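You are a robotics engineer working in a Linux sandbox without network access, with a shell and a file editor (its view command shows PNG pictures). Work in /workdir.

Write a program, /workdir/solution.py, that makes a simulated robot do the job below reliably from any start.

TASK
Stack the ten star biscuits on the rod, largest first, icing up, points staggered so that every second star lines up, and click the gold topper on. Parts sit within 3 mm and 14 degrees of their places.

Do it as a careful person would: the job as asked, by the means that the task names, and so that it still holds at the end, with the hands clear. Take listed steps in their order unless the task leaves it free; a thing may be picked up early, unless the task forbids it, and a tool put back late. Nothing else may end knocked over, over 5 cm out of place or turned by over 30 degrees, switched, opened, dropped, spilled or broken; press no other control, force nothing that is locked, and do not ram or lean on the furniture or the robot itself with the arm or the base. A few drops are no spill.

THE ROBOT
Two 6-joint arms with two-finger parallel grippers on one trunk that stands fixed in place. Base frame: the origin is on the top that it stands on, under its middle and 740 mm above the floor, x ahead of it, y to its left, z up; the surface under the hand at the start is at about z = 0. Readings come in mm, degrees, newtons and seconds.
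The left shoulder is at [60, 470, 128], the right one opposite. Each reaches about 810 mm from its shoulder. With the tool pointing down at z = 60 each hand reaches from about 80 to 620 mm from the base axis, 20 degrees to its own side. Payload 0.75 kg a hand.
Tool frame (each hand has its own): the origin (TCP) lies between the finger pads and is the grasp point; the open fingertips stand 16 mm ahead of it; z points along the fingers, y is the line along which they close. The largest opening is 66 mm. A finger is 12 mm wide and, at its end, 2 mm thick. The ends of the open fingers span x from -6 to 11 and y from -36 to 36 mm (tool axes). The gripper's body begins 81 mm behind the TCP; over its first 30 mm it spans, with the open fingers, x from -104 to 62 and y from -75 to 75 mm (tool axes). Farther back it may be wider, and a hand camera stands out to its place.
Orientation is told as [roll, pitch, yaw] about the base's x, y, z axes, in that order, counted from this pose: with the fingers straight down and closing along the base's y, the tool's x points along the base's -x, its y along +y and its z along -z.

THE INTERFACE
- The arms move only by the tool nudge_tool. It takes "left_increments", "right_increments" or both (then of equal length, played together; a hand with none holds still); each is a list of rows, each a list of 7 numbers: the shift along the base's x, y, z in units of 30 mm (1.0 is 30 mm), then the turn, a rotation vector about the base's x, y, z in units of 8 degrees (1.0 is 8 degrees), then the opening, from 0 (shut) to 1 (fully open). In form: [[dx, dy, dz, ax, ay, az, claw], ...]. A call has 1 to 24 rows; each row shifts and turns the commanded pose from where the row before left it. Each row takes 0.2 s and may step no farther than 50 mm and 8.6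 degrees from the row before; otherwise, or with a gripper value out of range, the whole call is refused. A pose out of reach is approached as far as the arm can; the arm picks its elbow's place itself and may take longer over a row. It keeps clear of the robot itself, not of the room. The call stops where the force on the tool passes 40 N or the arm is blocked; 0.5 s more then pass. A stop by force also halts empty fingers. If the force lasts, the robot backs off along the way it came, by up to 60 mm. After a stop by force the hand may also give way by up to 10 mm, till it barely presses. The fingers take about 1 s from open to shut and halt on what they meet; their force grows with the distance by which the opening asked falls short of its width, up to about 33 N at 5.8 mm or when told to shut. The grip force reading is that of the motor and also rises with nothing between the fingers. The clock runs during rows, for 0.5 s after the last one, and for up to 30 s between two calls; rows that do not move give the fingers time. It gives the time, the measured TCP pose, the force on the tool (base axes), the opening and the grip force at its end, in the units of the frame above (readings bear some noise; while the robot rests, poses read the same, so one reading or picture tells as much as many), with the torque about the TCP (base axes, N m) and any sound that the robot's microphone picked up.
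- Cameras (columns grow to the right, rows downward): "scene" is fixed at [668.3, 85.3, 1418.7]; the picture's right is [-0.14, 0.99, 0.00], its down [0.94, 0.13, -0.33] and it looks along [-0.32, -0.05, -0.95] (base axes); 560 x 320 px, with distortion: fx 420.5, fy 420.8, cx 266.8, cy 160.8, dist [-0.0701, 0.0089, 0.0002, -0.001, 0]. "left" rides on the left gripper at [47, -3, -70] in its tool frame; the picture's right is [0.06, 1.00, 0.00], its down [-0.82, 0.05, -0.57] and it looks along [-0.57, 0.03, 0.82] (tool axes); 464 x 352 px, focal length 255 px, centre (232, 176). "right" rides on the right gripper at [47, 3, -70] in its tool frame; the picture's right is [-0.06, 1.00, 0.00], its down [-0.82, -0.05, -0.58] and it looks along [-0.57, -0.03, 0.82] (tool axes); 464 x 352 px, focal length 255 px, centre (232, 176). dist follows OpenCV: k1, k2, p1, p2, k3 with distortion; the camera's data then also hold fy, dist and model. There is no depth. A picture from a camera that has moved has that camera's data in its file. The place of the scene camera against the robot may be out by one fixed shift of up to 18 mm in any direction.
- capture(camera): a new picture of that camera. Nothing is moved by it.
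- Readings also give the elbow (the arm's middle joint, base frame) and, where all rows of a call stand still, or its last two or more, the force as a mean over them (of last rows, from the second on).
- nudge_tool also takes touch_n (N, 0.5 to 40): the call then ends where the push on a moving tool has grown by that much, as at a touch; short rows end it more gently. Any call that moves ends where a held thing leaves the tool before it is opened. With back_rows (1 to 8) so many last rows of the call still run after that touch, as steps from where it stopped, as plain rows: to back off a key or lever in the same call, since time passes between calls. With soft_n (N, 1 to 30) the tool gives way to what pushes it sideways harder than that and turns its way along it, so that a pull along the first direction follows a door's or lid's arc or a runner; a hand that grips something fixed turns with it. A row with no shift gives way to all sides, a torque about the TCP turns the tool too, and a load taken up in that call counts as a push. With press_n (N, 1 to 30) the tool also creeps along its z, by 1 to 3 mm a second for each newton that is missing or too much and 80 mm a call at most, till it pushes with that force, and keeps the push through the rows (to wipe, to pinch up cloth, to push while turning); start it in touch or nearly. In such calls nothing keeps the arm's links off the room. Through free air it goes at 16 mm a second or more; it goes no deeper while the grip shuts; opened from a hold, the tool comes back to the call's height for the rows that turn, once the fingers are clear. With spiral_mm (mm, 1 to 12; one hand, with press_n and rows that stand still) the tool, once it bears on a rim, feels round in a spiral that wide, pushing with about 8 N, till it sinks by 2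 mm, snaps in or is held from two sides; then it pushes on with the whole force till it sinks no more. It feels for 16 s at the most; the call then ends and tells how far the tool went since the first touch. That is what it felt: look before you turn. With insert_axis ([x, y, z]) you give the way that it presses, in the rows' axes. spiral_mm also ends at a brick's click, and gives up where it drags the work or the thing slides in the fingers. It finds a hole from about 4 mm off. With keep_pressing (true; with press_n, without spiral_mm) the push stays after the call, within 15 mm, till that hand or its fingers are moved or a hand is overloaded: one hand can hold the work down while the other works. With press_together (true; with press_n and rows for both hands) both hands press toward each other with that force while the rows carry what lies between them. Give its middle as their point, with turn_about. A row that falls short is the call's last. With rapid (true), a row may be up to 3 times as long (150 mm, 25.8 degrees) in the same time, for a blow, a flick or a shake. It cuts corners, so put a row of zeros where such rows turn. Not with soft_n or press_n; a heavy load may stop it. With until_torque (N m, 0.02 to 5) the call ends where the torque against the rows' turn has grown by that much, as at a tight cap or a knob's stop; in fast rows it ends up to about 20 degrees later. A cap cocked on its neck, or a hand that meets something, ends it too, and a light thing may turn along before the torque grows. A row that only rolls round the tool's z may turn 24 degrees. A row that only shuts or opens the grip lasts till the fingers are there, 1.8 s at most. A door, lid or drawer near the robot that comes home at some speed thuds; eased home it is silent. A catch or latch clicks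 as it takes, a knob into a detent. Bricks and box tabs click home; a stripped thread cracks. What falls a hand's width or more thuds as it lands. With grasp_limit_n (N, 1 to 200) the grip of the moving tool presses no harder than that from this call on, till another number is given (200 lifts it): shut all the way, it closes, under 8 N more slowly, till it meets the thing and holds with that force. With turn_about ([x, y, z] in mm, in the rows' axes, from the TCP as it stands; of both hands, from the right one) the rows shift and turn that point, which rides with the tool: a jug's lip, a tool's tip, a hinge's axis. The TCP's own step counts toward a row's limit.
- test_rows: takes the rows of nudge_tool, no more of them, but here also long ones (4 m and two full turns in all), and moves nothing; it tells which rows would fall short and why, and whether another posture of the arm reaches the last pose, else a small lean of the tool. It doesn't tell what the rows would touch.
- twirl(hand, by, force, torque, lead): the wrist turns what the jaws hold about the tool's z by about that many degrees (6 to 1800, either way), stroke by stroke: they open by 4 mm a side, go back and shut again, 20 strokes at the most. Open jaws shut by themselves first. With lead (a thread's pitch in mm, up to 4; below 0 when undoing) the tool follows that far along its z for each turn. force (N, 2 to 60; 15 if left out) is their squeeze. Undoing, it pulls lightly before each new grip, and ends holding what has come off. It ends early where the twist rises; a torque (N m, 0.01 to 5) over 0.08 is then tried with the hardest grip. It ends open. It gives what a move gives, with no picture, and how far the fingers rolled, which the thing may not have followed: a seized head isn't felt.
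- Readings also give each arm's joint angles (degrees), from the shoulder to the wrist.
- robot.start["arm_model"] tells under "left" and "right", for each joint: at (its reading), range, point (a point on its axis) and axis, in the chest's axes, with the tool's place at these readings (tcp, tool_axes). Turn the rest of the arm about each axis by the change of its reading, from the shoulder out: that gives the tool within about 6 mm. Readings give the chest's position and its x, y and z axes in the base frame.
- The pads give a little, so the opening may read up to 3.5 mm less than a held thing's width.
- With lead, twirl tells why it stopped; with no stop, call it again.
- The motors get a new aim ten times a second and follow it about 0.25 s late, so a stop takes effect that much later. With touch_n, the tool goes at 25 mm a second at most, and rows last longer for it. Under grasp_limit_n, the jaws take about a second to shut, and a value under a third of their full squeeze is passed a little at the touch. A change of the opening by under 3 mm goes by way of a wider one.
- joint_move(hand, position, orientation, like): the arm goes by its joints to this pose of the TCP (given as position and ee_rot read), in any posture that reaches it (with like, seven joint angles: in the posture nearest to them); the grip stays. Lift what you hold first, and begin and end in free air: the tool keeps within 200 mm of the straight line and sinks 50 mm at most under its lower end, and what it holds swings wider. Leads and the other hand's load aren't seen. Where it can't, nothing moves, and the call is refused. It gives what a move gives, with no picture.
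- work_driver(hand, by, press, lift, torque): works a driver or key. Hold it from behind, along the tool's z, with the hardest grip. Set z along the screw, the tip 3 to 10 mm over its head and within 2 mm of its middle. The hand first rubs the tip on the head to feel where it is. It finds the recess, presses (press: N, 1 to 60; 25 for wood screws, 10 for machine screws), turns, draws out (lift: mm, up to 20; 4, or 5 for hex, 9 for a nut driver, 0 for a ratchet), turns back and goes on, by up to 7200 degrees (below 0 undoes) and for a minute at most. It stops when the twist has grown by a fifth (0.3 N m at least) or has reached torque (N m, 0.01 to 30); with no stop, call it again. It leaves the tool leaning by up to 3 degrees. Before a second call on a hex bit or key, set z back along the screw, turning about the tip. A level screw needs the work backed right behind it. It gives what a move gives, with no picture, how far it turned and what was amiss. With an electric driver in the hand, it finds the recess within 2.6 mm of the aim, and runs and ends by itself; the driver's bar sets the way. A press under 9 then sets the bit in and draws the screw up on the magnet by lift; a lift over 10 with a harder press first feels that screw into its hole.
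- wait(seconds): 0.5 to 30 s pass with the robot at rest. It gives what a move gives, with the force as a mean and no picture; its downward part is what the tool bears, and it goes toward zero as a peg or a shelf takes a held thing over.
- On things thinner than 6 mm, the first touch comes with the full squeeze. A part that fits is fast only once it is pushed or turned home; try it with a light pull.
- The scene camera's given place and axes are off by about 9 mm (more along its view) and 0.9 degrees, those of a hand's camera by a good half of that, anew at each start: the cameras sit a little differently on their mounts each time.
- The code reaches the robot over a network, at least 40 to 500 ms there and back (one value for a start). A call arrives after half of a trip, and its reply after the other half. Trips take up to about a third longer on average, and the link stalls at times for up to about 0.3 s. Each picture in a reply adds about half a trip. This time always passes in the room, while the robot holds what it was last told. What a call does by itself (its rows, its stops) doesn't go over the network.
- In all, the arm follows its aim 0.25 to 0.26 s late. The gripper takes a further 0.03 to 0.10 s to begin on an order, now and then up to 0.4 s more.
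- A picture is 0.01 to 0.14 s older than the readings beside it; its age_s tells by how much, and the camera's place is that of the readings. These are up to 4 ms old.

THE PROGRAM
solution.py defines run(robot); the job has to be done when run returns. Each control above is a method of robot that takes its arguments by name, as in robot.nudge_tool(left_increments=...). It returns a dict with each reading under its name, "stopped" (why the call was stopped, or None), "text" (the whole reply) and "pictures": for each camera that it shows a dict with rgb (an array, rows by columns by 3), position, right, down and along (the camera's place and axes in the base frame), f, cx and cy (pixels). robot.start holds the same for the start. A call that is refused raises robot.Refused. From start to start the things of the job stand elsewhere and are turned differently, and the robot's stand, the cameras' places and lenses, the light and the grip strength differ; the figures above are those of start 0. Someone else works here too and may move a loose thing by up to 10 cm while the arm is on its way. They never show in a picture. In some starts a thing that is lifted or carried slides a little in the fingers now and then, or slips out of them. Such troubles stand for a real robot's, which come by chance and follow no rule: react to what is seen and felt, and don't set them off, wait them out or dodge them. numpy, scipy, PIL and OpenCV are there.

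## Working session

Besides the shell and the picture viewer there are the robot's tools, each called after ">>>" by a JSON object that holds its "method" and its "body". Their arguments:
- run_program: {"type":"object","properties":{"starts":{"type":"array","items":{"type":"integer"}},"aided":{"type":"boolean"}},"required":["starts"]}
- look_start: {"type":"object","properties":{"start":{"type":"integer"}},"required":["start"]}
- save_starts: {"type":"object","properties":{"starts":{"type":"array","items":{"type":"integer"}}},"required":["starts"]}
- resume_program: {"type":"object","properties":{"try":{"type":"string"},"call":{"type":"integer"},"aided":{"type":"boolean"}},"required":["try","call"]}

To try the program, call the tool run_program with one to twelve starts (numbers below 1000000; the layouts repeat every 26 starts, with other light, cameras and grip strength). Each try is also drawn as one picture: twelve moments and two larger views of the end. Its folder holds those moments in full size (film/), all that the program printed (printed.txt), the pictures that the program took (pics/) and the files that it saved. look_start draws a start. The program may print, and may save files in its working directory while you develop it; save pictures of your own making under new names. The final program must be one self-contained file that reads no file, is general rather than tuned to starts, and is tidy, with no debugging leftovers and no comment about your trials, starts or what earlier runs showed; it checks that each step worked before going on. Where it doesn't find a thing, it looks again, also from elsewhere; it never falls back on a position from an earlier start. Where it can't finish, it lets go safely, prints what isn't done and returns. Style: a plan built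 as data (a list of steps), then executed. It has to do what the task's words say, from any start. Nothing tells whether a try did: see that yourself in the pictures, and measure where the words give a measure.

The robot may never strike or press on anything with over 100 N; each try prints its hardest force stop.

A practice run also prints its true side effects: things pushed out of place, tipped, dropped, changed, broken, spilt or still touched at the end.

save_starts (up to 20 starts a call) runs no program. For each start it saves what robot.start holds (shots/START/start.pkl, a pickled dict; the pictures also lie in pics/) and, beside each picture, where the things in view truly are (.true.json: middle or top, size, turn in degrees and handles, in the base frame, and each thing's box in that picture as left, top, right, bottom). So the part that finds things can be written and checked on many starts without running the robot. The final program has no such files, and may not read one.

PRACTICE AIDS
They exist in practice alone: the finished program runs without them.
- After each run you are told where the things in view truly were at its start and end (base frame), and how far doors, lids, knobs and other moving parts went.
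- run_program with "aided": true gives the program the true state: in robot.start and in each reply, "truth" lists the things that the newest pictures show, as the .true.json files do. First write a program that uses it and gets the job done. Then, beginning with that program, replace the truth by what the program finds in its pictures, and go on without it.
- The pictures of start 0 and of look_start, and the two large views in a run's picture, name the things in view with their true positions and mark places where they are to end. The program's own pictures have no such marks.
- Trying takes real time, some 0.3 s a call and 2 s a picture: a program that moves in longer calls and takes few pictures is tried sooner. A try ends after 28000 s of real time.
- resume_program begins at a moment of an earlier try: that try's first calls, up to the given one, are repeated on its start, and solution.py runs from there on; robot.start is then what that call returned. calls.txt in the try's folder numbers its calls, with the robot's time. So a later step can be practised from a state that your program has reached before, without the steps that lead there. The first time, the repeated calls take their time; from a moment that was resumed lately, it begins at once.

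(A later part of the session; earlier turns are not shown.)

View /workdir/tmp/a.png

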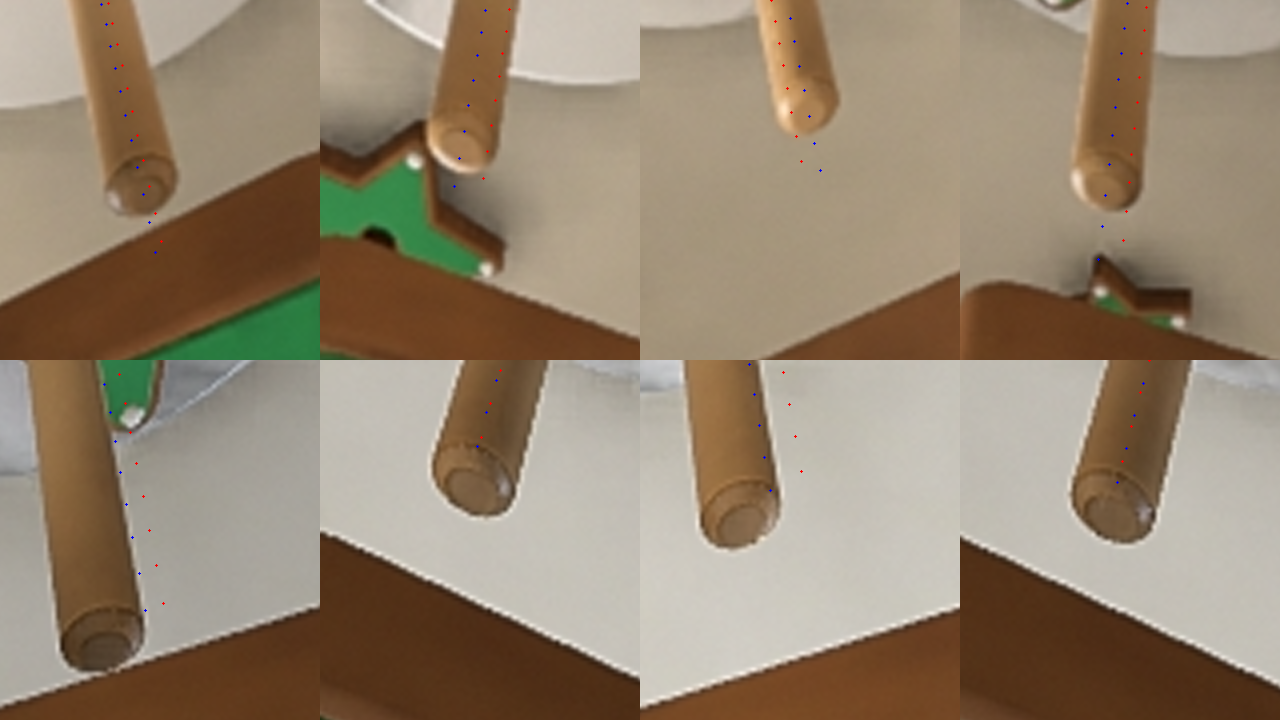

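```bash
cd /workdir && ls && wc -l src/*.py dev/*.py && cat src/a_geometry.py src/b_arm.py
```

```text
dev
pics
runs
shots
solution.py
src
start0
tmp
  192 src/a_geometry.py
  175 src/b_arm.py
  191 src/c_vision.py
   83 src/d_calibration.py
  225 src/e_parts.py
   96 src/f_room.py
  549 src/g_job.py
   32 dev/ba.py
   66 dev/drive.py
   36 dev/dry.py
   24 dev/ex.py
   21 dev/joints.py
   28 dev/kin.py
   11 dev/layouts.py
   15 dev/mont.py
   12 dev/mont2.py
   38 dev/off.py
   16 dev/probes.py
    8 dev/sheet.py
    7 dev/show.py
   14 dev/util.py
   47 dev/wedge.py
   22 dev/wrap.py
 1908 total
"""Stack ten star biscuits on a rod, largest first and staggered, and click the topper on.

Lengths are in mm, angles in degrees and poses are 4x4 matrices in the base frame.
"""
from dataclasses import dataclass
from itertools import product

import cv2
import numpy as np
from scipy import ndimage
from scipy.cluster.hierarchy import fcluster, linkage
from scipy.spatial import ConvexHull
from scipy.spatial.transform import Rotation

# The parts.  A star's frame sits under its hole, with x toward one of its points.
STARS = 10
THICK = 12.0
TIP_RADIUS = 61.0 - 4.4 * np.arange(STARS)
NOTCH_RADIUS = 31.8 - 2.31 * np.arange(STARS)
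ICING_NOTCH = 30.14 - 2.31 * np.arange(STARS)
ICING_HOLE, ICING_THICK = 5.55, 0.35
FLANK = np.radians(24.5)
BASE_RADIUS, BASE_TOP = 70.0, 22.0
ROD_RADIUS, ROD_TOP = 4.0, 153.0

# The hand, in its tool frame.
OPENING = 66.0
HAND_DOWN = np.diag([-1.0, 1.0, -1.0])
TIP_FRONT = np.array([-1.3, 0.0, 17.2])    # the corners of a fingertip
TIP_BACK = np.array([8.7, 0.0, 17.2])
JOINTS = [0, 1, 3, 4, 5, 6]


# ---------------------------------------------------------------- geometry

def spin(vector):
    """Rotation matrices for rotation vectors given in degrees."""
    return Rotation.from_rotvec(vector, degrees=True).as_matrix()


def spin_of(matrix):
    return Rotation.from_matrix(matrix).as_rotvec(degrees=True)


def pose(position=(0, 0, 0), turn=None):
    result = np.eye(4)
    result[:3, 3] = position
    if turn is not None:
        result[:3, :3] = turn
    return result


def flat_pose(x, y, z, yaw):
    return pose((x, y, z), spin([0, 0, yaw]))


def shifted(frame, shift):
    return pose(shift) @ frame


def nudged(frame, change):
    """The frame shifted by change[:3] and turned about its origin by change[3:]."""
    return pose(frame[:3, 3] + change[:3], spin(change[3:]) @ frame[:3, :3])


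def difference(goal, frame):
    return np.r_[goal[:3, 3] - frame[:3, 3], spin_of(goal[:3, :3] @ frame[:3, :3].T)]


def carry(frame, points):
    return np.asarray(points) @ frame[:3, :3].T + frame[:3, 3]


def hand_turn(heading, lean):
    """Fingers down, then leant toward the heading, which is also the way the camera looks."""
    return spin([0, 0, heading]) @ spin([0, -lean, 0]) @ HAND_DOWN


def direction(angle):
    return np.array([np.cos(np.radians(angle)), np.sin(np.radians(angle)), 0.0])


def bearing(vector):
    return np.degrees(np.arctan2(vector[1], vector[0]))


def wrap(angle, period=360.0):
    return (angle + period / 2) % period - period / 2


def tilt_of(frame):
    return np.degrees(np.arccos(np.clip(frame[2, 2], -1, 1)))


def solve(residuals, start, scales=(3.0, 1.0), rounds=5):
    """Gauss-Newton fit.  `residuals` gives (data, priors); outliers in the data count less."""
    x = np.array(start, float)
    for scale in scales:
        for _ in range(rounds):
            data, priors = residuals(x)
            values = np.r_[data, priors]
            slopes = np.array([np.concatenate(residuals(x + step)) - values
                               for step in np.eye(len(x)) * 1e-4]).T / 1e-4
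            weights = np.r_[1 / (1 + (data / scale) ** 2), np.ones(len(priors))]
            normal = slopes.T @ (slopes * weights[:, None]) + 1e-6 * np.eye(len(x))
            change = np.linalg.solve(normal, slopes.T @ (weights * values))
            x -= change
            if np.abs(change).max() < 3e-3:
                break
    return x


class Chain:
    """One arm's six joints as the motors see them."""

    def __init__(self, model, chest):
        self.zero = np.array(model["at"])[JOINTS]
        self.limits = np.array(model["range"])[JOINTS]
        self.points = np.array(model["point"])[JOINTS] + chest
        axes = np.array(model["axis"])[JOINTS]
        self.axes = axes / np.linalg.norm(axes, axis=1)[:, None]
        self.cross = np.array([np.cross(np.eye(3), axis) for axis in self.axes])
        self.tool = pose(np.array(model["tcp"]) + chest,
                         Rotation.from_matrix(np.array(model["tool_axes"]).T).as_matrix())
        self.shoulder = self.points[1]
        self.upper = np.linalg.norm(self.points[2] - self.points[1])
        self.fore = np.linalg.norm(self.points[4] - self.points[2])
        self.wrist = carry(np.linalg.inv(self.tool), self.points[4])
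        self.sense = np.sign(self.axes[0, 2])

    def links(self, angles):
        """How each link has moved from the model's posture; angles may be a stack of postures."""
        change = np.radians(np.asarray(angles) - self.zero)[..., None, None]
        turns = np.eye(3) + np.sin(change) * self.cross + (1 - np.cos(change)) * (self.cross @ self.cross)
        moves = np.zeros(turns.shape[:-2] + (4, 4))
        moves[..., :3, :3] = turns
        moves[..., :3, 3] = self.points - (turns @ self.points[..., None])[..., 0]
        moves[..., 3, 3] = 1
        for joint in range(1, 6):
            moves[..., joint, :, :] = moves[..., joint - 1, :, :] @ moves[..., joint, :, :]
        return moves

    def forward(self, angles):
        return self.links(angles)[..., 5, :, :] @ self.tool

    def pivots(self, angles):
        """Each joint's axis and a point on it, and the tool's pose."""
        moves = self.links(angles)
        axes = (moves[..., :3, :3] @ self.axes[..., None])[..., 0]
        points = (moves[..., :3, :3] @ self.points[..., None])[..., 0] + moves[..., :3, 3]
        return axes, points, moves[..., 5, :, :] @ self.tool

    def jacobian(self, angles):
        axes, points, tool = self.pivots(angles)
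        return np.vstack([np.radians(np.cross(axes, tool[:3, 3] - points)).T, axes.T])

    def load(self, angles):
        """The horizontal levers, in metres, by which the hand's weight bends each joint."""
        axes, points, tool = self.pivots(angles)
        middle = (tool @ np.array([-15.0, 0.0, -100.0, 1.0]))[..., None, :3]
        return (np.cross(middle - points, [0, 0, -1e-3]) * axes).sum(-1)

    def refine(self, goal, angles):
        for _ in range(8):
            change = np.linalg.lstsq(self.jacobian(angles), difference(goal, self.forward(angles)), rcond=1e-4)[0]
            angles = angles + change * min(1.0, 15 / (np.abs(change).max() + 1e-9))
            if np.abs(change).max() < 1e-3:
                break
        return angles

    def bends(self, wrist):
        """Azimuth, the upper arm's elevation and the elbow's bend that put the wrist there."""
        reach = wrist - self.shoulder
        span = np.linalg.norm(reach)
        elbow = np.arccos((span ** 2 - self.upper ** 2 - self.fore ** 2) / (2 * self.upper * self.fore))
        rise = np.arcsin(reach[2] / span) + np.arcsin(self.fore * np.sin(elbow) / span)
        return np.array([self.sense * bearing(reach), -np.degrees(rise), np.degrees(elbow)])

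    def inverse(self, goal):
        """The elbow-up posture for a tool pose, or None where there is none with room to spare."""
        wrist = carry(goal, self.wrist)
        span = np.linalg.norm(wrist - self.shoulder)
        if not 130 < span < self.upper + self.fore - 8:
            return None
        angles = np.r_[self.zero[:3] + wrap(self.bends(wrist) - self.bends(self.points[4])), 0, 0, 0]
        axes, _, tool = self.pivots(angles)
        basis = np.array([axes[3], axes[4], np.cross(axes[3], axes[4])])
        rest = Rotation.from_matrix(basis @ goal[:3, :3] @ tool[:3, :3].T @ basis.T)
        angles[3:] = rest.as_euler("XYX", degrees=True) * [1, 1, np.sign(axes[5] @ axes[3])]
        angles = self.refine(goal, angles)
        inside = (angles > self.limits[:, 0] + 6) & (angles < self.limits[:, 1] - 6)
        return angles if inside.all() and angles[4] > 10 and abs(angles[3]) < 100 else None


# ---------------------------------------------------------------- the arms

class Trouble(Exception):
    """A step did not go as planned and has to be tried anew."""


class Arm:
    """Moves one arm in true coordinates, allowing for its joints' offsets and friction."""

    SLACK = np.array([0.13, 0.6, 0.4, 0.1, 0.2, 0.17])    # half of each unloaded joint's dead band
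    SPREAD = np.repeat([0.6, 3.0, 1.0, 5.0, 4.0, 0.35], 3)    # of the calibration's values

    def __init__(self, robot, side):
        self.robot, self.side = robot, side
        start = robot.start
        self.chain = Chain(start["arm_model"][side], np.array(start["chest position"]))
        self.lens = camera_pose(start["pictures"][side])
        self.lens = np.linalg.inv(self.chain.tool) @ self.lens
        self.calibration = np.zeros(18)    # joint offsets and flex, the arm's shift, the camera's shift and turn
        self.lag = np.zeros(6)             # where the command lies in each joint's dead band
        self.claw = 1.0
        self.part = self.held = None       # what the hand holds, and its pose in the tool's frame
        self.sounds = ""
        self.read(start)

    def read(self, reply):
        """Takes the joint angles from a reply, sharpened by its finer tool position."""
        side = self.side
        angles = np.array(reply[side + "_joint angles"])[JOINTS]
        turn = Rotation.from_euler("xyz", reply[side + "_ee_rot"], degrees=True).as_matrix() @ HAND_DOWN
        error = difference(pose(reply[side + "_position"], turn), self.chain.forward(angles))
        weights = np.r_[[8.0] * 3, [20.0] * 3]
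        slopes = np.vstack([self.chain.jacobian(angles) * weights[:, None], 20 * np.eye(6)])
        self.angles = angles + np.linalg.lstsq(slopes, np.r_[error * weights, np.zeros(6)], rcond=None)[0]
        self.width = reply[side + "_gripper_width"]
        self.force = np.array(reply[side + "_wrist_force"])
        self.sounds += reply.get("heard", "")
        self.reply = reply

    def bend(self, angles, calibration=None):
        """How far the joints truly are from their readings."""
        values = self.calibration if calibration is None else calibration
        return values[:6] + self.chain.load(angles) * [0, values[6], values[7], values[8], values[8], 0]

    def tool(self, angles=None, calibration=None):
        angles = self.angles if angles is None else angles
        values = self.calibration if calibration is None else calibration
        return shifted(self.chain.forward(angles + self.bend(angles, values)), values[9:12])

    def mount(self, calibration=None):
        return nudged(self.lens, (self.calibration if calibration is None else calibration)[12:])

    def posture(self, goal):
        """The readings at which the tool truly has this pose, or None."""
        angles = self.chain.inverse(shifted(goal, -self.calibration[9:12]))
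        return None if angles is None else angles - self.bend(angles - self.bend(angles))

    def near_posture(self, goal):
        angles = self.chain.refine(shifted(goal, -self.calibration[9:12]), self.angles + self.bend(self.angles))
        return angles - self.bend(angles - self.bend(angles))

    def look(self):
        reply = self.robot.capture(camera=self.side)
        self.sounds += reply.get("heard", "")
        return View(self, reply["pictures"][self.side], self.angles)

    def send(self, rows, **options):
        """Plays rows and returns why they were stopped, or None."""
        for first in range(0, len(rows), 24):
            self.read(self.robot.nudge_tool(**{self.side + "_increments": rows[first:first + 24]}, **options))
            if self.reply["stopped"]:
                return self.reply["stopped"]
        return None

    def follow(self, postures, **options):
        """Runs through joint postures, one a row, leading each joint by its dead band."""
        before, lag = self.angles, self.lag
        aims = [before + lag]
        slack = self.SLACK + [0, 1.4, 0, 0, 0, 0] * np.abs(self.chain.load(postures[-1]))
        for earlier, angles in zip([before] + postures[:-1], postures):
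            step = angles - earlier
            lead = np.sign(step) * np.clip(np.sign(step) * lag, slack, slack + 0.45)
            share = np.minimum(1, np.abs(step) / 0.02)
            lag = share * lead + (1 - share) * 0.7 * lag
            aims.append(angles + lag)
        frames = self.chain.forward(np.array(aims))
        rows = []
        for earlier, frame in zip(frames, frames[1:]):
            step = difference(frame, earlier)
            parts = int(max(np.linalg.norm(step[:3]) / 48, np.linalg.norm(step[3:]) / 8.4)) + 1
            rows += [[*(step[:3] / 30 / parts), *(step[3:] / 8 / parts), self.claw]] * parts
        stopped = self.send(rows, **options)
        if stopped:
            self.lag = np.zeros(6)
            raise Trouble(f"the {self.side} arm was stopped: {stopped}")
        left = aims[-1] - self.angles
        edge = np.clip(left, -slack, slack)
        moved = np.abs(self.angles - before)
        self.lag = np.where(moved > 0.1, left - np.clip(left - edge, -0.3, 0.3), left)
        self.lag = np.where(moved > 3, np.clip(lag, -slack, slack), self.lag)

    def travel(self, *postures):
        """Goes through postures along straight lines in joint space, easing in and out."""
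        corners = np.array([self.angles, *postures])
        lengths = []
        for earlier, later in zip(corners, corners[1:]):
            frames = self.chain.forward(np.linspace(earlier, later, 6))
            steps = np.array([difference(b, a) for a, b in zip(frames, frames[1:])])
            lengths.append(max(np.linalg.norm(steps[:, :3], axis=1).sum() / 36,
                               np.linalg.norm(steps[:, 3:], axis=1).sum() / 7.5, 1e-3))
        path = []
        for earlier, later, length in zip(corners, corners[1:], lengths):
            count = int(length) + 3
            pace = np.minimum(1, np.minimum(np.arange(count) + 1, count - np.arange(count)) / 2.5)
            path += [earlier + (later - earlier) * share for share in np.cumsum(pace) / pace.sum()]
        self.follow(path)

    def glide(self, goal, pace=8.0, **options):
        """Moves the tool along a straight line, `pace` mm a row."""
        start = self.tool()
        step = difference(goal, start)
        count = int(max(np.linalg.norm(step[:3]) / pace, np.linalg.norm(step[3:]) / 4)) + 2
        self.follow([self.near_posture(nudged(start, step * share))
                     for share in np.arange(1, count + 1) / count], **options)

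    def miss(self, goal, point):
        """The shift and turn that would bring a point of the tool to where the goal puts it."""
        tool = self.tool()
        return np.r_[carry(goal, point) - carry(tool, point), difference(goal, tool)[3:]]

    def slopes(self, point):
        """How a point of the tool shifts and turns for each degree of each joint."""
        slopes = self.chain.jacobian(self.angles)
        slopes[:3] += np.radians(np.cross(slopes[3:].T, self.tool()[:3, :3] @ point)).T
        return slopes

    def fall(self, point):
        """The way a point of the tool goes for each mm that the shoulder alone lowers it."""
        way = self.slopes(point)[:3, 1]
        return way / -way[2]

    def plunge(self, goal, point, depth):
        """Lowers a point by the shoulder alone, the steadiest move; returns how far below its goal it gets."""
        drop = depth - self.miss(goal, point)[2]
        if drop > 0.3:
            change = np.array([0, drop / -self.slopes(point)[2, 1], 0, 0, 0, 0])
            self.follow([self.angles + change * share for share in np.linspace(0, 1, 3 + int(drop / 2))[1:]])
        return self.miss(goal, point)[2]

    def centre(self, goal, point, within, tries=12):
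        """Corrects with the waist and wrist until a plunge would take a point through its goal."""
        for attempt in range(tries):
            error = self.miss(goal, point)
            error[:3] += self.fall(point) * error[2]
            if np.hypot(*error[:2]) < within * (1 + attempt / tries):
                return
            slopes = self.slopes(point)
            slopes[:3] += np.outer(self.fall(point), slopes[2])
            weights = np.array([3, 3, 0, 0.5, 0.5, 0.5])
            effort = np.diag([2.0, 1e3, 1e3, 1.0, 1.0, 1.5])
            change = np.linalg.lstsq(np.vstack([slopes * weights[:, None], effort]),
                                     np.r_[error * weights, np.zeros(6)], rcond=None)[0]
            change[np.abs(change) < 0.035] = 0
            self.follow([self.angles + change * share for share in (0.5, 1.0, 1.0)])

    def poise(self, goal, point, gap):
        """Glides to where a point of the tool is a plunge of `gap` above its goal."""
        self.glide(shifted(goal, self.fall(point) * -gap))

    def grip(self, width, **options):
        """Sets the fingers' opening; 0 squeezes."""
        self.claw = float(np.clip(width / OPENING, 0, 1))
        self.send([[0, 0, 0, 0, 0, 0, self.claw]] * 2, **options)
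```

```bash
cd /workdir && cat src/c_vision.py src/d_calibration.py
```

```text
# ---------------------------------------------------------------- pictures

def camera_pose(picture):
    axes = np.array([picture["right"], picture["down"], picture["along"]]).T
    return pose(picture["position"], Rotation.from_matrix(axes).as_matrix())


def sample(image, pixels):
    """Interpolates an image at pixel positions; NaN outside it."""
    return ndimage.map_coordinates(image, [pixels[..., 1] - 0.5, pixels[..., 0] - 0.5], order=1, cval=np.nan)


class View:
    """A picture from a hand's camera with the posture at which it was taken."""

    def __init__(self, arm, picture, angles):
        self.arm, self.angles, self.width = arm, angles, arm.width
        self.rgb = picture["rgb"].astype(np.float32)
        self.focal, self.centre = picture["f"], np.array([picture["cx"], picture["cy"]])
        red, green, blue = np.moveaxis(self.rgb, -1, 0)
        self.vivid = green - 0.4 * red - 0.6 * blue    # near zero for wood, dough and all greys
        self.golden = np.minimum(self.vivid, 0.23 * red + 0.13 * green - 0.36 * blue)    # and for icing too
        self.warmth = (red - blue) / (red + green + blue + 20)
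        self.greener = green - red
        dark = (cv2.GaussianBlur(self.rgb.max(-1), (0, 0), 1) < 0.45 * np.percentile(self.rgb.max(-1), 80))
        labels, _ = ndimage.label(dark & (self.vivid < 12) & (np.abs(red - blue) < 25))
        self.fingers = ndimage.binary_dilation((np.bincount(labels.ravel()) > 3000)[labels] & (labels > 0),
                                               iterations=3)

    @property
    def tool(self):
        return self.arm.tool(self.angles)

    @property
    def camera(self):
        return self.tool @ self.arm.mount()

    def project(self, points, camera=None):
        local = carry(np.linalg.inv(self.camera if camera is None else camera), points)
        return local[..., :2] / np.maximum(local[..., 2:], 1e-3) * self.focal + self.centre

    def shows(self, pixels):
        """Which pixels lie in the picture and clear of the fingers."""
        return sample(self.fingers.astype(np.float32), pixels) < 0.01

    def rays(self, pixels):
        """Lines of sight in the camera's frame."""
        return np.c_[(pixels - self.centre) / self.focal, np.ones(len(pixels))]

    def cast(self, pixels, height, camera=None):
        """Where lines of sight meet a level plane, and the size of a pixel there."""
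        camera = self.camera if camera is None else camera
        rays = self.rays(pixels) @ camera[:3, :3].T
        depth = (height - camera[2, 3]) / np.minimum(rays[:, 2], -1e-3)
        return camera[:3, 3] + rays * depth[:, None], np.abs(depth) / self.focal

    def edges(self, image, points, tangents, reach, camera=None):
        """Seeks the steepest rise of an image across the projected edges of a model."""
        pixels = self.project(points, camera)
        along = self.project(points + 0.01 * tangents, camera) - pixels
        normals = along[:, ::-1] * [-1, 1] / (np.linalg.norm(along, axis=1)[:, None] + 1e-12)
        offsets = np.arange(-reach - 1, reach + 1.1, 0.5)
        profiles = sample(cv2.GaussianBlur(image, (0, 0), 0.7), pixels[:, None] + normals[:, None] * offsets[:, None])
        rises = np.nan_to_num(profiles[:, 3:] - profiles[:, :-3])
        best = np.clip(rises.argmax(1), 1, rises.shape[1] - 2)
        before, rise, after = (rises[np.arange(len(best)), best + step] for step in (-1, 0, 1))
        offset = offsets[best] + 0.75 + 0.25 * (after - before) / np.maximum(2 * rise - before - after, 1e-6)
        peak = (rise >= before) & (rise >= after)
        return Edges(self, pixels + normals * np.where(peak, offset, 0)[:, None], normals, rise * peak)

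    def outlines(self, image, mask, least):
        """Sub-pixel outlines of the blobs in a mask, where an image falls to half, less what borders on the fingers."""
        labels, _ = ndimage.label(mask)
        for label, box in enumerate(ndimage.find_objects(labels), 1):
            box = tuple(slice(max(side.start - 4, 0), side.stop + 4) for side in box)
            blob, values = labels[box] == label, image[box]
            core = ndimage.binary_erosion(blob).astype(np.float32)
            if blob.sum() < least or not core.any():
                continue
            weight = cv2.GaussianBlur(core, (0, 0), 4)
            level = values - cv2.GaussianBlur(values * core, (0, 0), 4) / (weight + 1e-6) / 2
            usable = ndimage.binary_dilation(blob, iterations=2) & (weight > 1e-3) & ~self.fingers[box]
            points = []
            for step, (a, b) in (((1, 0), (np.s_[:, :-1], np.s_[:, 1:])), ((0, 1), (np.s_[:-1], np.s_[1:]))):
                crossing = (level[a] * level[b] < 0) & usable[a] & usable[b]
                share = level[a][crossing] / (level[a][crossing] - level[b][crossing])
                points.append(np.argwhere(crossing)[:, ::-1] + np.outer(share, step))
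            corner = np.array([box[1].start, box[0].start]) + 0.5
            yield np.vstack(points) + corner, np.argwhere(blob)[:, ::-1] + corner

    def icing(self):
        return self.outlines(self.vivid, (self.vivid > 20) & (self.greener > 8), 70)

    def gold(self):
        return self.outlines(self.golden, ndimage.binary_opening((self.golden > 19) & (self.greener < 0)), 50)


@dataclass
class Edges:
    """Where the edges of a model were found in a picture, and how strong they are."""
    view: View
    pixels: np.ndarray
    normals: np.ndarray
    strength: np.ndarray

    def errors(self, points, camera=None):
        return ((self.view.project(points, camera) - self.pixels) * self.normals).sum(1)


def finger_outline(width):
    """Points and tangents on the outline of both fingers, as the hand's camera sees it."""
    points, tangents = [], []
    for side in (-1, 1):
        inner, outer = np.array([0, side * width / 2, 0]), np.array([0, side * (width / 2 + 1.47), 0])
        for corner, way, spots, sense in (
                (TIP_FRONT + inner, [-0.35, 0.1 * side, -1], np.linspace(3, 30, 12), 1),
                (TIP_FRONT + inner, [1, 0, 0], np.linspace(2, 8, 10), -1),
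                (TIP_BACK + outer, [0.2, 0.45 * side, -1], np.linspace(3, 22, 12), -1)):
            points.append(corner + np.outer(spots, way))
            tangents.append(np.outer(np.full(len(spots), sense * side), way))
    return np.vstack(points), np.vstack(tangents)


def icing_error(points, notch):
    """Signed distance of points in a star's frame from the nearest edge of its icing."""
    radius = np.hypot(points[:, 0], points[:, 1])
    angle = np.abs(wrap(np.arctan2(points[:, 1], points[:, 0]), 0.4 * np.pi))
    flank = radius * np.sin(angle + FLANK) - notch * np.sin(0.2 * np.pi + FLANK)
    return np.where(radius < (ICING_HOLE + notch) / 2, ICING_HOLE - radius, flank)


def on_straight_edges(points, notch):
    """False near the points' ends, where the pearls sit."""
    return np.hypot(points[:, 0], points[:, 1]) < 2.0 * notch - 5.0


@dataclass
class Sighting:
    """A star as one picture shows it."""
    view: View
    outline: np.ndarray
    place: np.ndarray    # x, y, yaw and the radius of the icing's notches
    misfit: float
    share: float         # how much of the outline is seen

    @property
    def frame(self):
        return flat_pose(*self.place[:2], 0, self.place[2])


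def fit_flat_star(view, outline, guesses, height=THICK):
    """Fits a level star to an outline, from the best of some guesses."""
    points, pixel = view.cast(outline[::max(1, len(outline) // 200)], height)

    def local(place):
        cos, sin = np.cos(np.radians(place[2])), np.sin(np.radians(place[2]))
        return (points[:, :2] - place[:2]) @ np.array([[cos, -sin], [sin, cos]])

    def cost(place):
        return np.minimum(np.abs(icing_error(local(place), place[3]) / pixel), 4).mean()

    place = min(guesses, key=cost)
    place = solve(lambda p: (icing_error(local(p), p[3]) / pixel, []), place, (3.0, 1.5))
    used = on_straight_edges(local(place), place[3])
    if used.sum() < 15:
        return None
    place = solve(lambda p: ((icing_error(local(p), p[3]) / pixel)[used], []), place, (0.6,))
    errors = np.abs(icing_error(local(place), place[3]) / pixel)
    spots = local(place)[(errors < 1.5) & (np.hypot(*local(place).T) > 0.8 * place[3])]
    sectors = np.bincount((np.degrees(np.arctan2(spots[:, 1], spots[:, 0])) % 360 // 18).astype(int), minlength=20)
    return Sighting(view, outline, place, np.percentile(errors[used], 70), (sectors > 0).mean())


def flat_stars(view, height=THICK):
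    """All stars that lie level in a picture and show most of their outline."""
    found = []
    for outline, area in view.icing():
        points, pixel = view.cast(area, height)
        if len(outline) < 30 or pixel.max() > 2.6:
            continue
        middle = points[:, :2].mean(0)
        size = np.sqrt(((points[:, :2] - middle) ** 2).sum(1).mean()) / 1.07
        guesses = [np.r_[middle + size * np.array([dx, dy]), yaw, size * scale]
                   for yaw in range(0, 72, 12) for scale in (0.95, 1.1)
                   for dx, dy in ((0, 0), (0.25, 0), (-0.25, 0), (0, 0.25), (0, -0.25))]
        star = fit_flat_star(view, outline, guesses, height)
        if star and star.misfit < 0.9 and star.share >= 0.7 and 7 < star.place[3] < 36:
            found.append(star)
    return found


# ---------------------------------------------------------------- calibration

def find_fingers(arm, views):
    """Places the camera on its mount by the fingers' outline; returns the misfit of a calibration."""
    image = np.percentile([view.rgb.max(-1) for view in views], 70, axis=0)
    points, tangents = finger_outline(np.mean([view.width for view in views]))
    for reach in (25, 8, 3):
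        edges = views[0].edges(image, points, tangents, reach, arm.mount())

        def errors(calibration):
            return edges.errors(points, arm.mount(calibration))[edges.strength > 10] / 0.4

        arm.calibration[12:] = solve(lambda mount: (errors(np.r_[np.zeros(12), mount]), mount / Arm.SPREAD[12:]),
                                     arm.calibration[12:], (reach, 1.5))
    if (np.abs(errors(arm.calibration)) < 2).sum() < 0.7 * len(points):
        raise Trouble(f"the {arm.side} camera does not show the fingers")
    return errors


def group(sightings, reach):
    """Sorts sightings into lists that show the same star, the most alike first."""
    places = np.array([sighting.place for sighting in sightings])
    gaps = places[:, None] - places[None]
    sizes = np.log(places[:, 3])
    unlike = np.sqrt((gaps[..., :2] ** 2).sum(-1) + (4 * wrap(gaps[..., 2], 72)) ** 2
                     + (200 * (sizes[:, None] - sizes[None])) ** 2)
    views = np.array([id(sighting.view) for sighting in sightings])
    unlike[views[:, None] == views[None]] = 1e4
    labels = fcluster(linkage(unlike[np.triu_indices(len(places), 1)], "average"), reach, "distance")
    return [[s for s, own in zip(sightings, labels) if own == label] for label in np.unique(labels)]


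def adjust(arms, finger_errors, groups, notches=None):
    """Fits the arms' calibrations so that all sightings of a star agree, with its size if given."""
    sightings = [sighting for members in groups for sighting in members]
    star = np.repeat(np.arange(len(groups)), [len(members) for members in groups])
    first = np.array([groups[index][0].place[2] for index in star])
    fifths = np.exp(0.4j * np.pi * np.arange(5))
    rays = []
    for sighting, yaw in zip(sightings, first):
        x, y, own, notch = sighting.place
        corners = x + 1j * y + 1.3 * notch * np.exp(1j * np.radians(yaw + wrap(own - yaw, 72))) * fifths
        view = sighting.view
        rays.append(view.rays(view.project(np.c_[corners.real, corners.imag, np.full(5, THICK)])))
    rays = np.array(rays)
    angles = np.array([sighting.view.angles for sighting in sightings])
    owner = np.array([arms.index(sighting.view.arm) for sighting in sightings])
    members = star == np.arange(len(groups))[:, None]

    def cast(values):
        cameras = np.zeros((len(sightings), 4, 4))
        for index, (arm, calibration) in enumerate(zip(arms, values.reshape(len(arms), -1))):
            cameras[owner == index] = arm.tool(angles[owner == index], calibration) @ arm.mount(calibration)
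        lines = rays @ cameras[:, :3, :3].transpose(0, 2, 1)
        depth = (THICK - cameras[:, 2, 3:]) / lines[..., 2]
        points = cameras[:, None, :3, 3] + lines * depth[..., None]
        corners = points[..., 0] + 1j * points[..., 1]
        return corners, corners.mean(1), (corners / fifths).mean(1), depth.mean(1) / 250

    def residuals(values):
        corners, middle, arrow, pixel = cast(values)
        weights = members / pixel ** 2
        weights /= weights.sum(1)[:, None]
        mean = weights @ arrow
        if notches is not None:
            mean *= 1.3 * np.array(notches) / np.abs(mean)
        errors = np.r_[(middle - (weights @ middle)[star]) / np.hypot(0.3 * pixel, 0.3),
                       (arrow - mean[star]) / (0.15 * pixel + 0.004 * np.abs(arrow))]
        calibrations = values.reshape(len(arms), -1)
        fingers = [misfit(calibration) for misfit, calibration in zip(finger_errors, calibrations)]
        return np.r_[errors.real, errors.imag, np.concatenate(fingers)], (calibrations / Arm.SPREAD).ravel()

    values = solve(residuals, np.concatenate([arm.calibration for arm in arms]),
                   (40, 10, 3) if notches is None else (2,), 3)
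    for arm, calibration in zip(arms, values.reshape(len(arms), -1)):
        arm.calibration = calibration
    _, middle, arrow, _ = cast(values)
    for sighting, centre, pointer in zip(sightings, middle, arrow):
        guess = np.array([centre.real, centre.imag, np.angle(pointer, deg=True), abs(pointer) / 1.3])
        sighting.place = (fit_flat_star(sighting.view, sighting.outline, [guess]) or sighting).place
    return residuals(values)[0]
```

```bash
cd /workdir && cat src/e_parts.py src/f_room.py
```

```text
# ---------------------------------------------------------------- finding the parts

def ring(radius, height, count=16):
    angles = np.arange(count) * 2 * np.pi / count
    return np.c_[radius * np.cos(angles), radius * np.sin(angles), np.full(count, float(height))]


def topper_pieces(tip=18.3, notch=9.6, middle=27.5, thick=9.8, radius=8.95):
    """The topper as convex pieces; its frame sits under the socket, with x along the plate."""
    pieces = [np.vstack([ring(radius, 0), ring(radius, 12), ring(thick / 2, 16)])]
    for angle in range(90, 450, 72):
        kite = [(0, 0), (notch, angle - 36), (tip, angle), (notch, angle + 36)]
        pieces.append(np.array([[reach * direction(turn)[0], side, middle + reach * direction(turn)[1]]
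                                for reach, turn in kite for side in (-thick / 2, thick / 2)]))
    return pieces


class Star:
    """Biscuit number k, counted from the largest: its shape, its grasp and its looks."""

    period, play = 72, [3, 3, 3, 5, 5, 5]    # its symmetry, and how it may shift and turn in the fingers

    def __init__(self, k):
        self.k, self.name, self.notch = k, f"star {k + 1}", ICING_NOTCH[k]
        self.seat = BASE_TOP + THICK * k
        self.span = 2 * NOTCH_RADIUS[k] * np.sin(0.4 * np.pi) + 5.3    # between the two notches that are gripped
        self.tight = self.span > OPENING - 3    # the fingers go in with their corners first and wedge
        self.lean = 27 if self.tight else 30 if k < 5 else 24    # of the hand that holds it best
        self.leans = (self.lean,) if self.tight else (-12, 0, 12, 18, 24, 30, 36, 42)
        self.opening = min(OPENING, self.span + 13)
        kite = [(0, 0), (NOTCH_RADIUS[k], -36), (TIP_RADIUS[k], -2), (TIP_RADIUS[k], 2), (NOTCH_RADIUS[k], 36)]
        self.pieces = [np.array([reach * direction(angle + turn) + [0, 0, height]
                                 for reach, turn in kite for height in (0, THICK)]) for angle in range(0, 360, 72)]
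        self.corners = np.vstack(self.pieces)
        self.balls = np.c_[np.vstack([ring(radius, THICK / 2, 5) for radius in np.arange(TIP_RADIUS[k] - 5, 0, -9)]),
                           np.full(5 * len(np.arange(TIP_RADIUS[k] - 5, 0, -9)), 7.0)]

    def fingers_at(self, behind, height, lean):
        """The tool's pose in the star's frame, by where the fingertips' back corners lie to two notches."""
        turn = hand_turn(0, lean)
        return pose([-NOTCH_RADIUS[self.k] * np.cos(0.4 * np.pi) - behind, 0, height] - turn @ TIP_BACK, turn)

    def grasp(self, lean, height=1.8):
        if self.tight:
            return self.fingers_at(8.3, 5.0, lean)
        length, _, rise = hand_turn(0, lean) @ (TIP_FRONT - TIP_BACK)
        return self.fingers_at(length - min(2.4, (self.opening - self.span) / 3), height - min(0, rise), lean)

    def gate(self, lean):
        """The pose at which the fingertips just enter the notches."""
        return self.fingers_at(2.8, THICK - 1, 38) if self.tight else self.grasp(lean, THICK - 1)

    def exits(self):
        """Further poses that letting go needs."""
        return [self.fingers_at(6.0, 6.5, 48)] if self.tight else []

    @staticmethod
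    def outlines(view):
        return view.icing()

    def errors(self, view, pixels, frame):
        """Pixel distances from the icing's outline, with the star at a frame relative to the camera."""
        camera = np.linalg.inv(frame)
        probes = np.vstack([pixels, pixels + [0.02, 0], pixels + [0, 0.02]])
        top, foot = (view.cast(probes, height, camera)[0] for height in (THICK, THICK - ICING_THICK))
        error, across, down = np.minimum(icing_error(top, self.notch), icing_error(foot, self.notch)).reshape(3, -1)
        errors = 0.02 * error / (np.hypot(across - error, down - error) + 1e-9)
        return errors, on_straight_edges(top[:len(pixels)], self.notch)

    def expected(self, view, frame):
        """Pixels at which the outline should show."""
        root = self.notch * direction(36)
        flank = root + np.outer(np.linspace(0.1, 1.0, 6) * self.notch, direction(-np.degrees(FLANK)))
        points = np.vstack([flank * [1, side, 0] @ spin([0, 0, turn]).T + [0, 0, THICK]
                            for side in (-1, 1) for turn in range(0, 360, 72)])
        return view.project(carry(frame, points), np.eye(4))


class Topper:
    """The gold topper: its shape, its grasp and its looks."""

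    name, period, play = "the topper", 180, [3, 3, 3, 0.3, 0.3, 0.3]
    seat = BASE_TOP + THICK * STARS
    span, opening, tight = 9.8, 40.0, False
    lean, leans = 16, (-12, 0, 12, 24, 36)
    pieces = topper_pieces()
    corners = np.vstack(pieces)
    balls = np.array([[0, 0, 8, 11], [0, 0, 28, 19]])

    @staticmethod
    def grasp(lean):
        """The tool's pose in the topper's frame: the fingertips on the plate's faces, over the socket."""
        turn = hand_turn(0, lean)
        return pose([0, 0, 23] - turn @ (TIP_FRONT + TIP_BACK) / 2, turn)

    def gate(self, lean):
        return shifted(self.grasp(lean), [0, 0, 20])

    @staticmethod
    def exits():
        return []

    @staticmethod
    def outlines(view):
        return view.gold()

    def hulls(self, view, frame):
        for piece in self.pieces:
            corners = view.project(carry(frame, piece), np.eye(4))
            yield corners[cv2.convexHull(corners.astype(np.float32), returnPoints=False)[:, 0]]

    def errors(self, view, pixels, frame):
        distances = []
        for hull in self.hulls(view, frame):
            normals = (np.roll(hull, -1, 0) - hull)[:, ::-1] * [1, -1]
            normals /= np.linalg.norm(normals, axis=1)[:, None] + 1e-9
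            distances.append((pixels @ normals.T - (hull * normals).sum(1)).max(1))
        return np.min(distances, 0), np.ones(len(pixels), bool)

    def expected(self, view, frame):
        pixels = np.vstack([hull + (np.roll(hull, -1, 0) - hull) * share
                            for hull in self.hulls(view, frame) for share in (0.2, 0.5, 0.8)])
        return pixels[self.errors(view, pixels, frame)[0] > -0.01]


def locate(shape, views, guesses, spread):
    """Fits a part's pose to pictures, from the best guess; `spread` tells how far it may differ.

    Returns the pose and the share of the outline in sight that bears it out.
    """
    inverses = [np.linalg.inv(view.camera) for view in views]
    outlines = [np.vstack([np.zeros((0, 2))] + [outline for outline, _ in shape.outlines(view)]) for view in views]

    def misses(frame):
        gaps = [np.zeros(0)]
        for view, inverse, outline in zip(views, inverses, outlines):
            pixels = shape.expected(view, inverse @ frame)
            pixels = pixels[view.shows(pixels)]
            gaps.append(np.linalg.norm(pixels[:, None] - outline, axis=2).min(1, initial=99))
        gaps = np.concatenate(gaps)
        return np.r_[gaps, np.full(max(0, 18 - len(gaps)), 99)]

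    def errors(values, chosen):
        frame = nudged(guess, values[:6])
        return [shape.errors(view, pixels, inverse @ frame) for view, inverse, pixels in zip(views, inverses, chosen)]

    guess = min(guesses, key=lambda frame: np.minimum(misses(frame), 10).mean())
    spread = np.r_[spread, 0.02]    # the last value is the blur's shift of the edges, in pixels
    values = np.zeros(7)
    for reach in (12, 5, 2, 1):
        chosen = [outline[(np.abs(error) < reach) & (sure | (reach > 2))]
                  for outline, (error, sure) in zip(outlines, errors(values, outlines))]
        chosen = [pixels[::1 + len(pixels) // 300] for pixels in chosen]
        values = solve(lambda v: ((np.concatenate([error for error, _ in errors(v, chosen)]) + 0.1 - v[6]) / (0.4 * reach),
                                  v / spread), values, (1.0,), 4)
    frame = nudged(guess, values[:6])
    return frame, (misses(frame) < 1.2).mean()


def find_topper(views):
    """The pose of the upright topper, or None."""
    spots = [view.cast(area.mean(0)[None], 24.0)[0][0] for view in views for _, area in view.gold()]
    spots = np.array([spot for spot in spots if in_reach(spot)]).reshape(-1, 3)
    near = np.linalg.norm(spots[:, None] - spots, axis=2) < 20
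    for index in np.argsort(-near.sum(1))[:4]:
        x, y, _ = np.median(spots[near[index]], axis=0)
        seeing = [view for view in views if view.shows(view.project([[x, y, 0], [x, y, 46]])).all()]
        seeing = sorted(seeing, key=lambda view: np.linalg.norm(view.camera[:3, 3] - [x, y, 0]))[:3]
        guesses = [flat_pose(x + dx, y + dy, 0, yaw) for yaw in range(0, 180, 15)
                   for dx in (-3, 0, 3) for dy in (-3, 0, 3)]
        frame, share = locate(Topper(), seeing, guesses, [5, 5, 1, 0.3, 0.3, 20])
        if share > 0.6:
            return frame
    return None


def in_reach(point):
    return -130 < point[0] < 740 and abs(point[1]) < 620


def find_rod(views):
    """Where the pictures show a thin, upright strip of wood over the bare stand, or None."""
    grid = np.stack(np.meshgrid(np.arange(70, 470, 3.0), np.arange(-260, 260, 3.0), [0.0]), -1).reshape(-1, 3)
    votes = np.zeros(len(grid))
    for view in views:
        camera = view.camera
        warmth = np.where(view.fingers, np.nan, view.warmth)
        aside = np.cross(grid - camera[:3, 3], [0, 0, 1])
        aside *= 10 / np.linalg.norm(aside, axis=1)[:, None]
        for height in np.linspace(BASE_TOP + 10, ROD_TOP - 10, 6):
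            left, middle, right = (sample(warmth, view.project(grid + side * aside + [0, 0, height], camera))
                                   for side in (-1, 0, 1))
            votes += np.nan_to_num(np.clip(middle - np.maximum(left, right), -0.05, 0.12) * (middle > 0.12))
    return np.r_[grid[votes.argmax(), :2], ROD_TOP] if votes.max() > 0.8 else None


def fit_rod(views, guess, spread, length):
    """Fits the rod's tip to the outline of its upper length; returns it and the share that bears it out."""
    cameras = [view.camera for view in views]
    arc = np.radians(np.linspace(-50, 50, 9))[:, None]
    depths = np.linspace(3, length, 12)[:, None] * [0, 0, 1]

    def outline(tip, camera):
        away = direction(bearing(tip - camera[:3, 3]))
        aside = np.cross([0, 0, 1], away)
        rim = np.cos(arc) * away + np.sin(arc) * aside
        points = np.vstack([ROD_RADIUS * aside - depths, -ROD_RADIUS * aside - depths, 3.6 * rim - [0, 0, 0.7]])
        upward = np.tile([0, 0, 1], (len(depths), 1))
        return tip + points, np.vstack([-upward, upward, np.cross([0, 0, 1], rim)])

    def errors(values):
        return np.array([edges.errors(outline(values[:3], camera)[0], camera)
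                         for edges, camera in zip(found, cameras)]) - values[3]

    start = values = np.r_[guess, 0]
    for reach in (8, 3, 2) if spread[0] > 1 else (3, 2):
        found = [view.edges(-view.warmth, *outline(values[:3], camera), reach, camera)
                 for view, camera in zip(views, cameras)]
        shown = np.array([view.shows(edges.pixels) for view, edges in zip(views, found)])
        used = shown & (np.array([edges.strength for edges in found]) > 0.025)
        values = solve(lambda v: (errors(v)[used] / 0.4, (v - start) / np.r_[spread, 0.3]), values, (reach, 1.0))
    good = used & (np.abs(errors(values)) < 0.7)
    return values[:3], good.sum() / max(shown.sum(), 15)


# ---------------------------------------------------------------- keeping clear

def slab(outline, half_width):
    return np.array([[x, side * half_width, z] for x, z in outline for side in (-1, 1)], float)


def hand_pieces(width):
    """The hand as convex pieces in the tool's frame, the fingers first."""
    finger = np.array([[x, width / 2 + y, z] for xs, ys, z in (
        ((-1.3, 8.7), (0, 1.5), 17.2), ((-18, 19), (4, 23), -30), ((-36, 31), (4, 28), -82)) for x in xs for y in ys])
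    return [finger, finger * [1, -1, 1],
            slab([(-40, -82), (31, -82), (-40, -114), (31, -114)], 75),
            slab([(30, -90), (50, -68), (63, -78), (55, -96), (30, -112)], 14),
            slab([(-98, -88), (-61, -105), (-122, -135), (-85, -153), (-30, -125), (-30, -150)], 33),
            slab([(-34, -112), (34, -112), (-34, -228), (34, -228)], 34)]


def column(x, y, heights, radius):
    return np.array([[x, y, height, radius] for height in heights], float)


class Room:
    """Knows where things are, and moves the arms round them."""

    def __init__(self, arms):
        self.arms = arms
        self.loose = {}     # the pose of each part on the table
        self.stack = {}     # the pose of each part on the rod
        self.tip = None     # of the rod

    def obstacles(self, but=()):
        """Everything as balls (x, y, z, radius)."""
        balls = [column(0, 0, range(110, 600, 15), 20), column(0, 0, (5, 25), 52), column(0, 0, (55, 80), 38)]
        balls += [column(*arm.chain.shoulder[:2], (0,), 108) for arm in self.arms]
        if self.tip is not None:
            disc = np.vstack([ring(59, 11, 40), ring(42, 11, 24)]) + self.tip * [1, 1, 0]
            balls += [np.c_[disc, np.full(len(disc), 12.0)],
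                      column(*self.tip[:2], np.arange(ROD_TOP - 3, 15, -6), ROD_RADIUS + 0.5)]
        balls += [np.c_[carry(frame, part.balls[:, :3]), part.balls[:, 3]]
                  for part, frame in [*self.loose.items(), *self.stack.items()] if part not in but]
        return np.vstack(balls)

    def clearance(self, arm, postures, pieces, but=()):
        """The least gap, at each posture, between the pieces of a hand or its forearm and the rest."""
        postures, balls = np.array(postures), self.obstacles(but)
        tools = arm.tool(postures)
        local = (balls[:, :3] - tools[:, None, :3, 3]) @ tools[:, :3, :3]
        gaps = []
        for corners in pieces:
            planes = ConvexHull(corners).equations
            gaps.append(((local @ planes[:, :3].T + planes[:, 3]).max(-1) - balls[:, 3]).min(-1))
        joints = arm.chain.pivots(postures)[1]
        for share in np.linspace(0, 0.8, 9):
            spots = joints[:, 4] + share * (joints[:, 2] - joints[:, 4])
            gaps.append((np.linalg.norm(spots[:, None] - balls[:, :3], axis=2) - balls[:, 3]).min(-1) - 36)
        return np.min(gaps, axis=0)

    def go(self, arm, posture):
        """Takes an arm to a posture, straight if that is clear and else over the top."""
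        pieces = hand_pieces(max(arm.width, arm.claw * OPENING))
        if arm.part:
            pieces.append(carry(arm.held, arm.part.corners))

        def gaps(postures):
            tools = arm.tool(np.array(postures))
            lowest = (np.vstack(pieces) @ tools[:, 2, :3].T).min(0) + tools[:, 2, 3]
            return np.minimum(self.clearance(arm, postures, pieces), lowest)

        def above(angles, height, back):
            frame = arm.tool(angles)
            inward = -direction(bearing(frame[:3, 3] - arm.chain.shoulder))
            lift = [0, 0, max(0, height - frame[2, 3])]
            options = (arm.posture(shifted(frame, lift + way * inward)) for way in range(back, back + 200, 25))
            return next((option for option in options if option is not None), angles)

        ends = gaps([arm.angles, posture])
        best = (-np.inf, None)
        for back, height in product((0, 70, 140), (0, 100, 160, 215, 250, 290)):
            corners = [arm.angles, above(arm.angles, height, 0), above(arm.angles, height, back),
                       above(posture, height, back), above(posture, height, 0), posture]
            path = np.vstack([np.linspace(a, b, 2 + int(np.abs(b - a).max() / 1.5)) for a, b in zip(corners, corners[1:])])
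            tools = arm.tool(path)[:, :3, 3]
            wanted = np.minimum.reduce([np.full(len(path), 30.0)] + [
                gap - 1 + 0.15 * np.linalg.norm(tools - end, axis=1) for gap, end in zip(ends, tools[[0, -1]])])
            spare = gaps(path)
            if (spare - wanted).min() > best[0]:
                best = ((spare - wanted).min(), corners, spare.min())
            if best[0] > 0:
                break
        if best[0] < 0 and best[2] < min(3, *ends):
            raise Trouble(f"the {arm.side} arm has no clear way")
        corners = best[1]
        arm.travel(*[later for earlier, later in zip(corners, corners[1:]) if np.abs(later - earlier).max() > 0.3]
                   or [posture])
```

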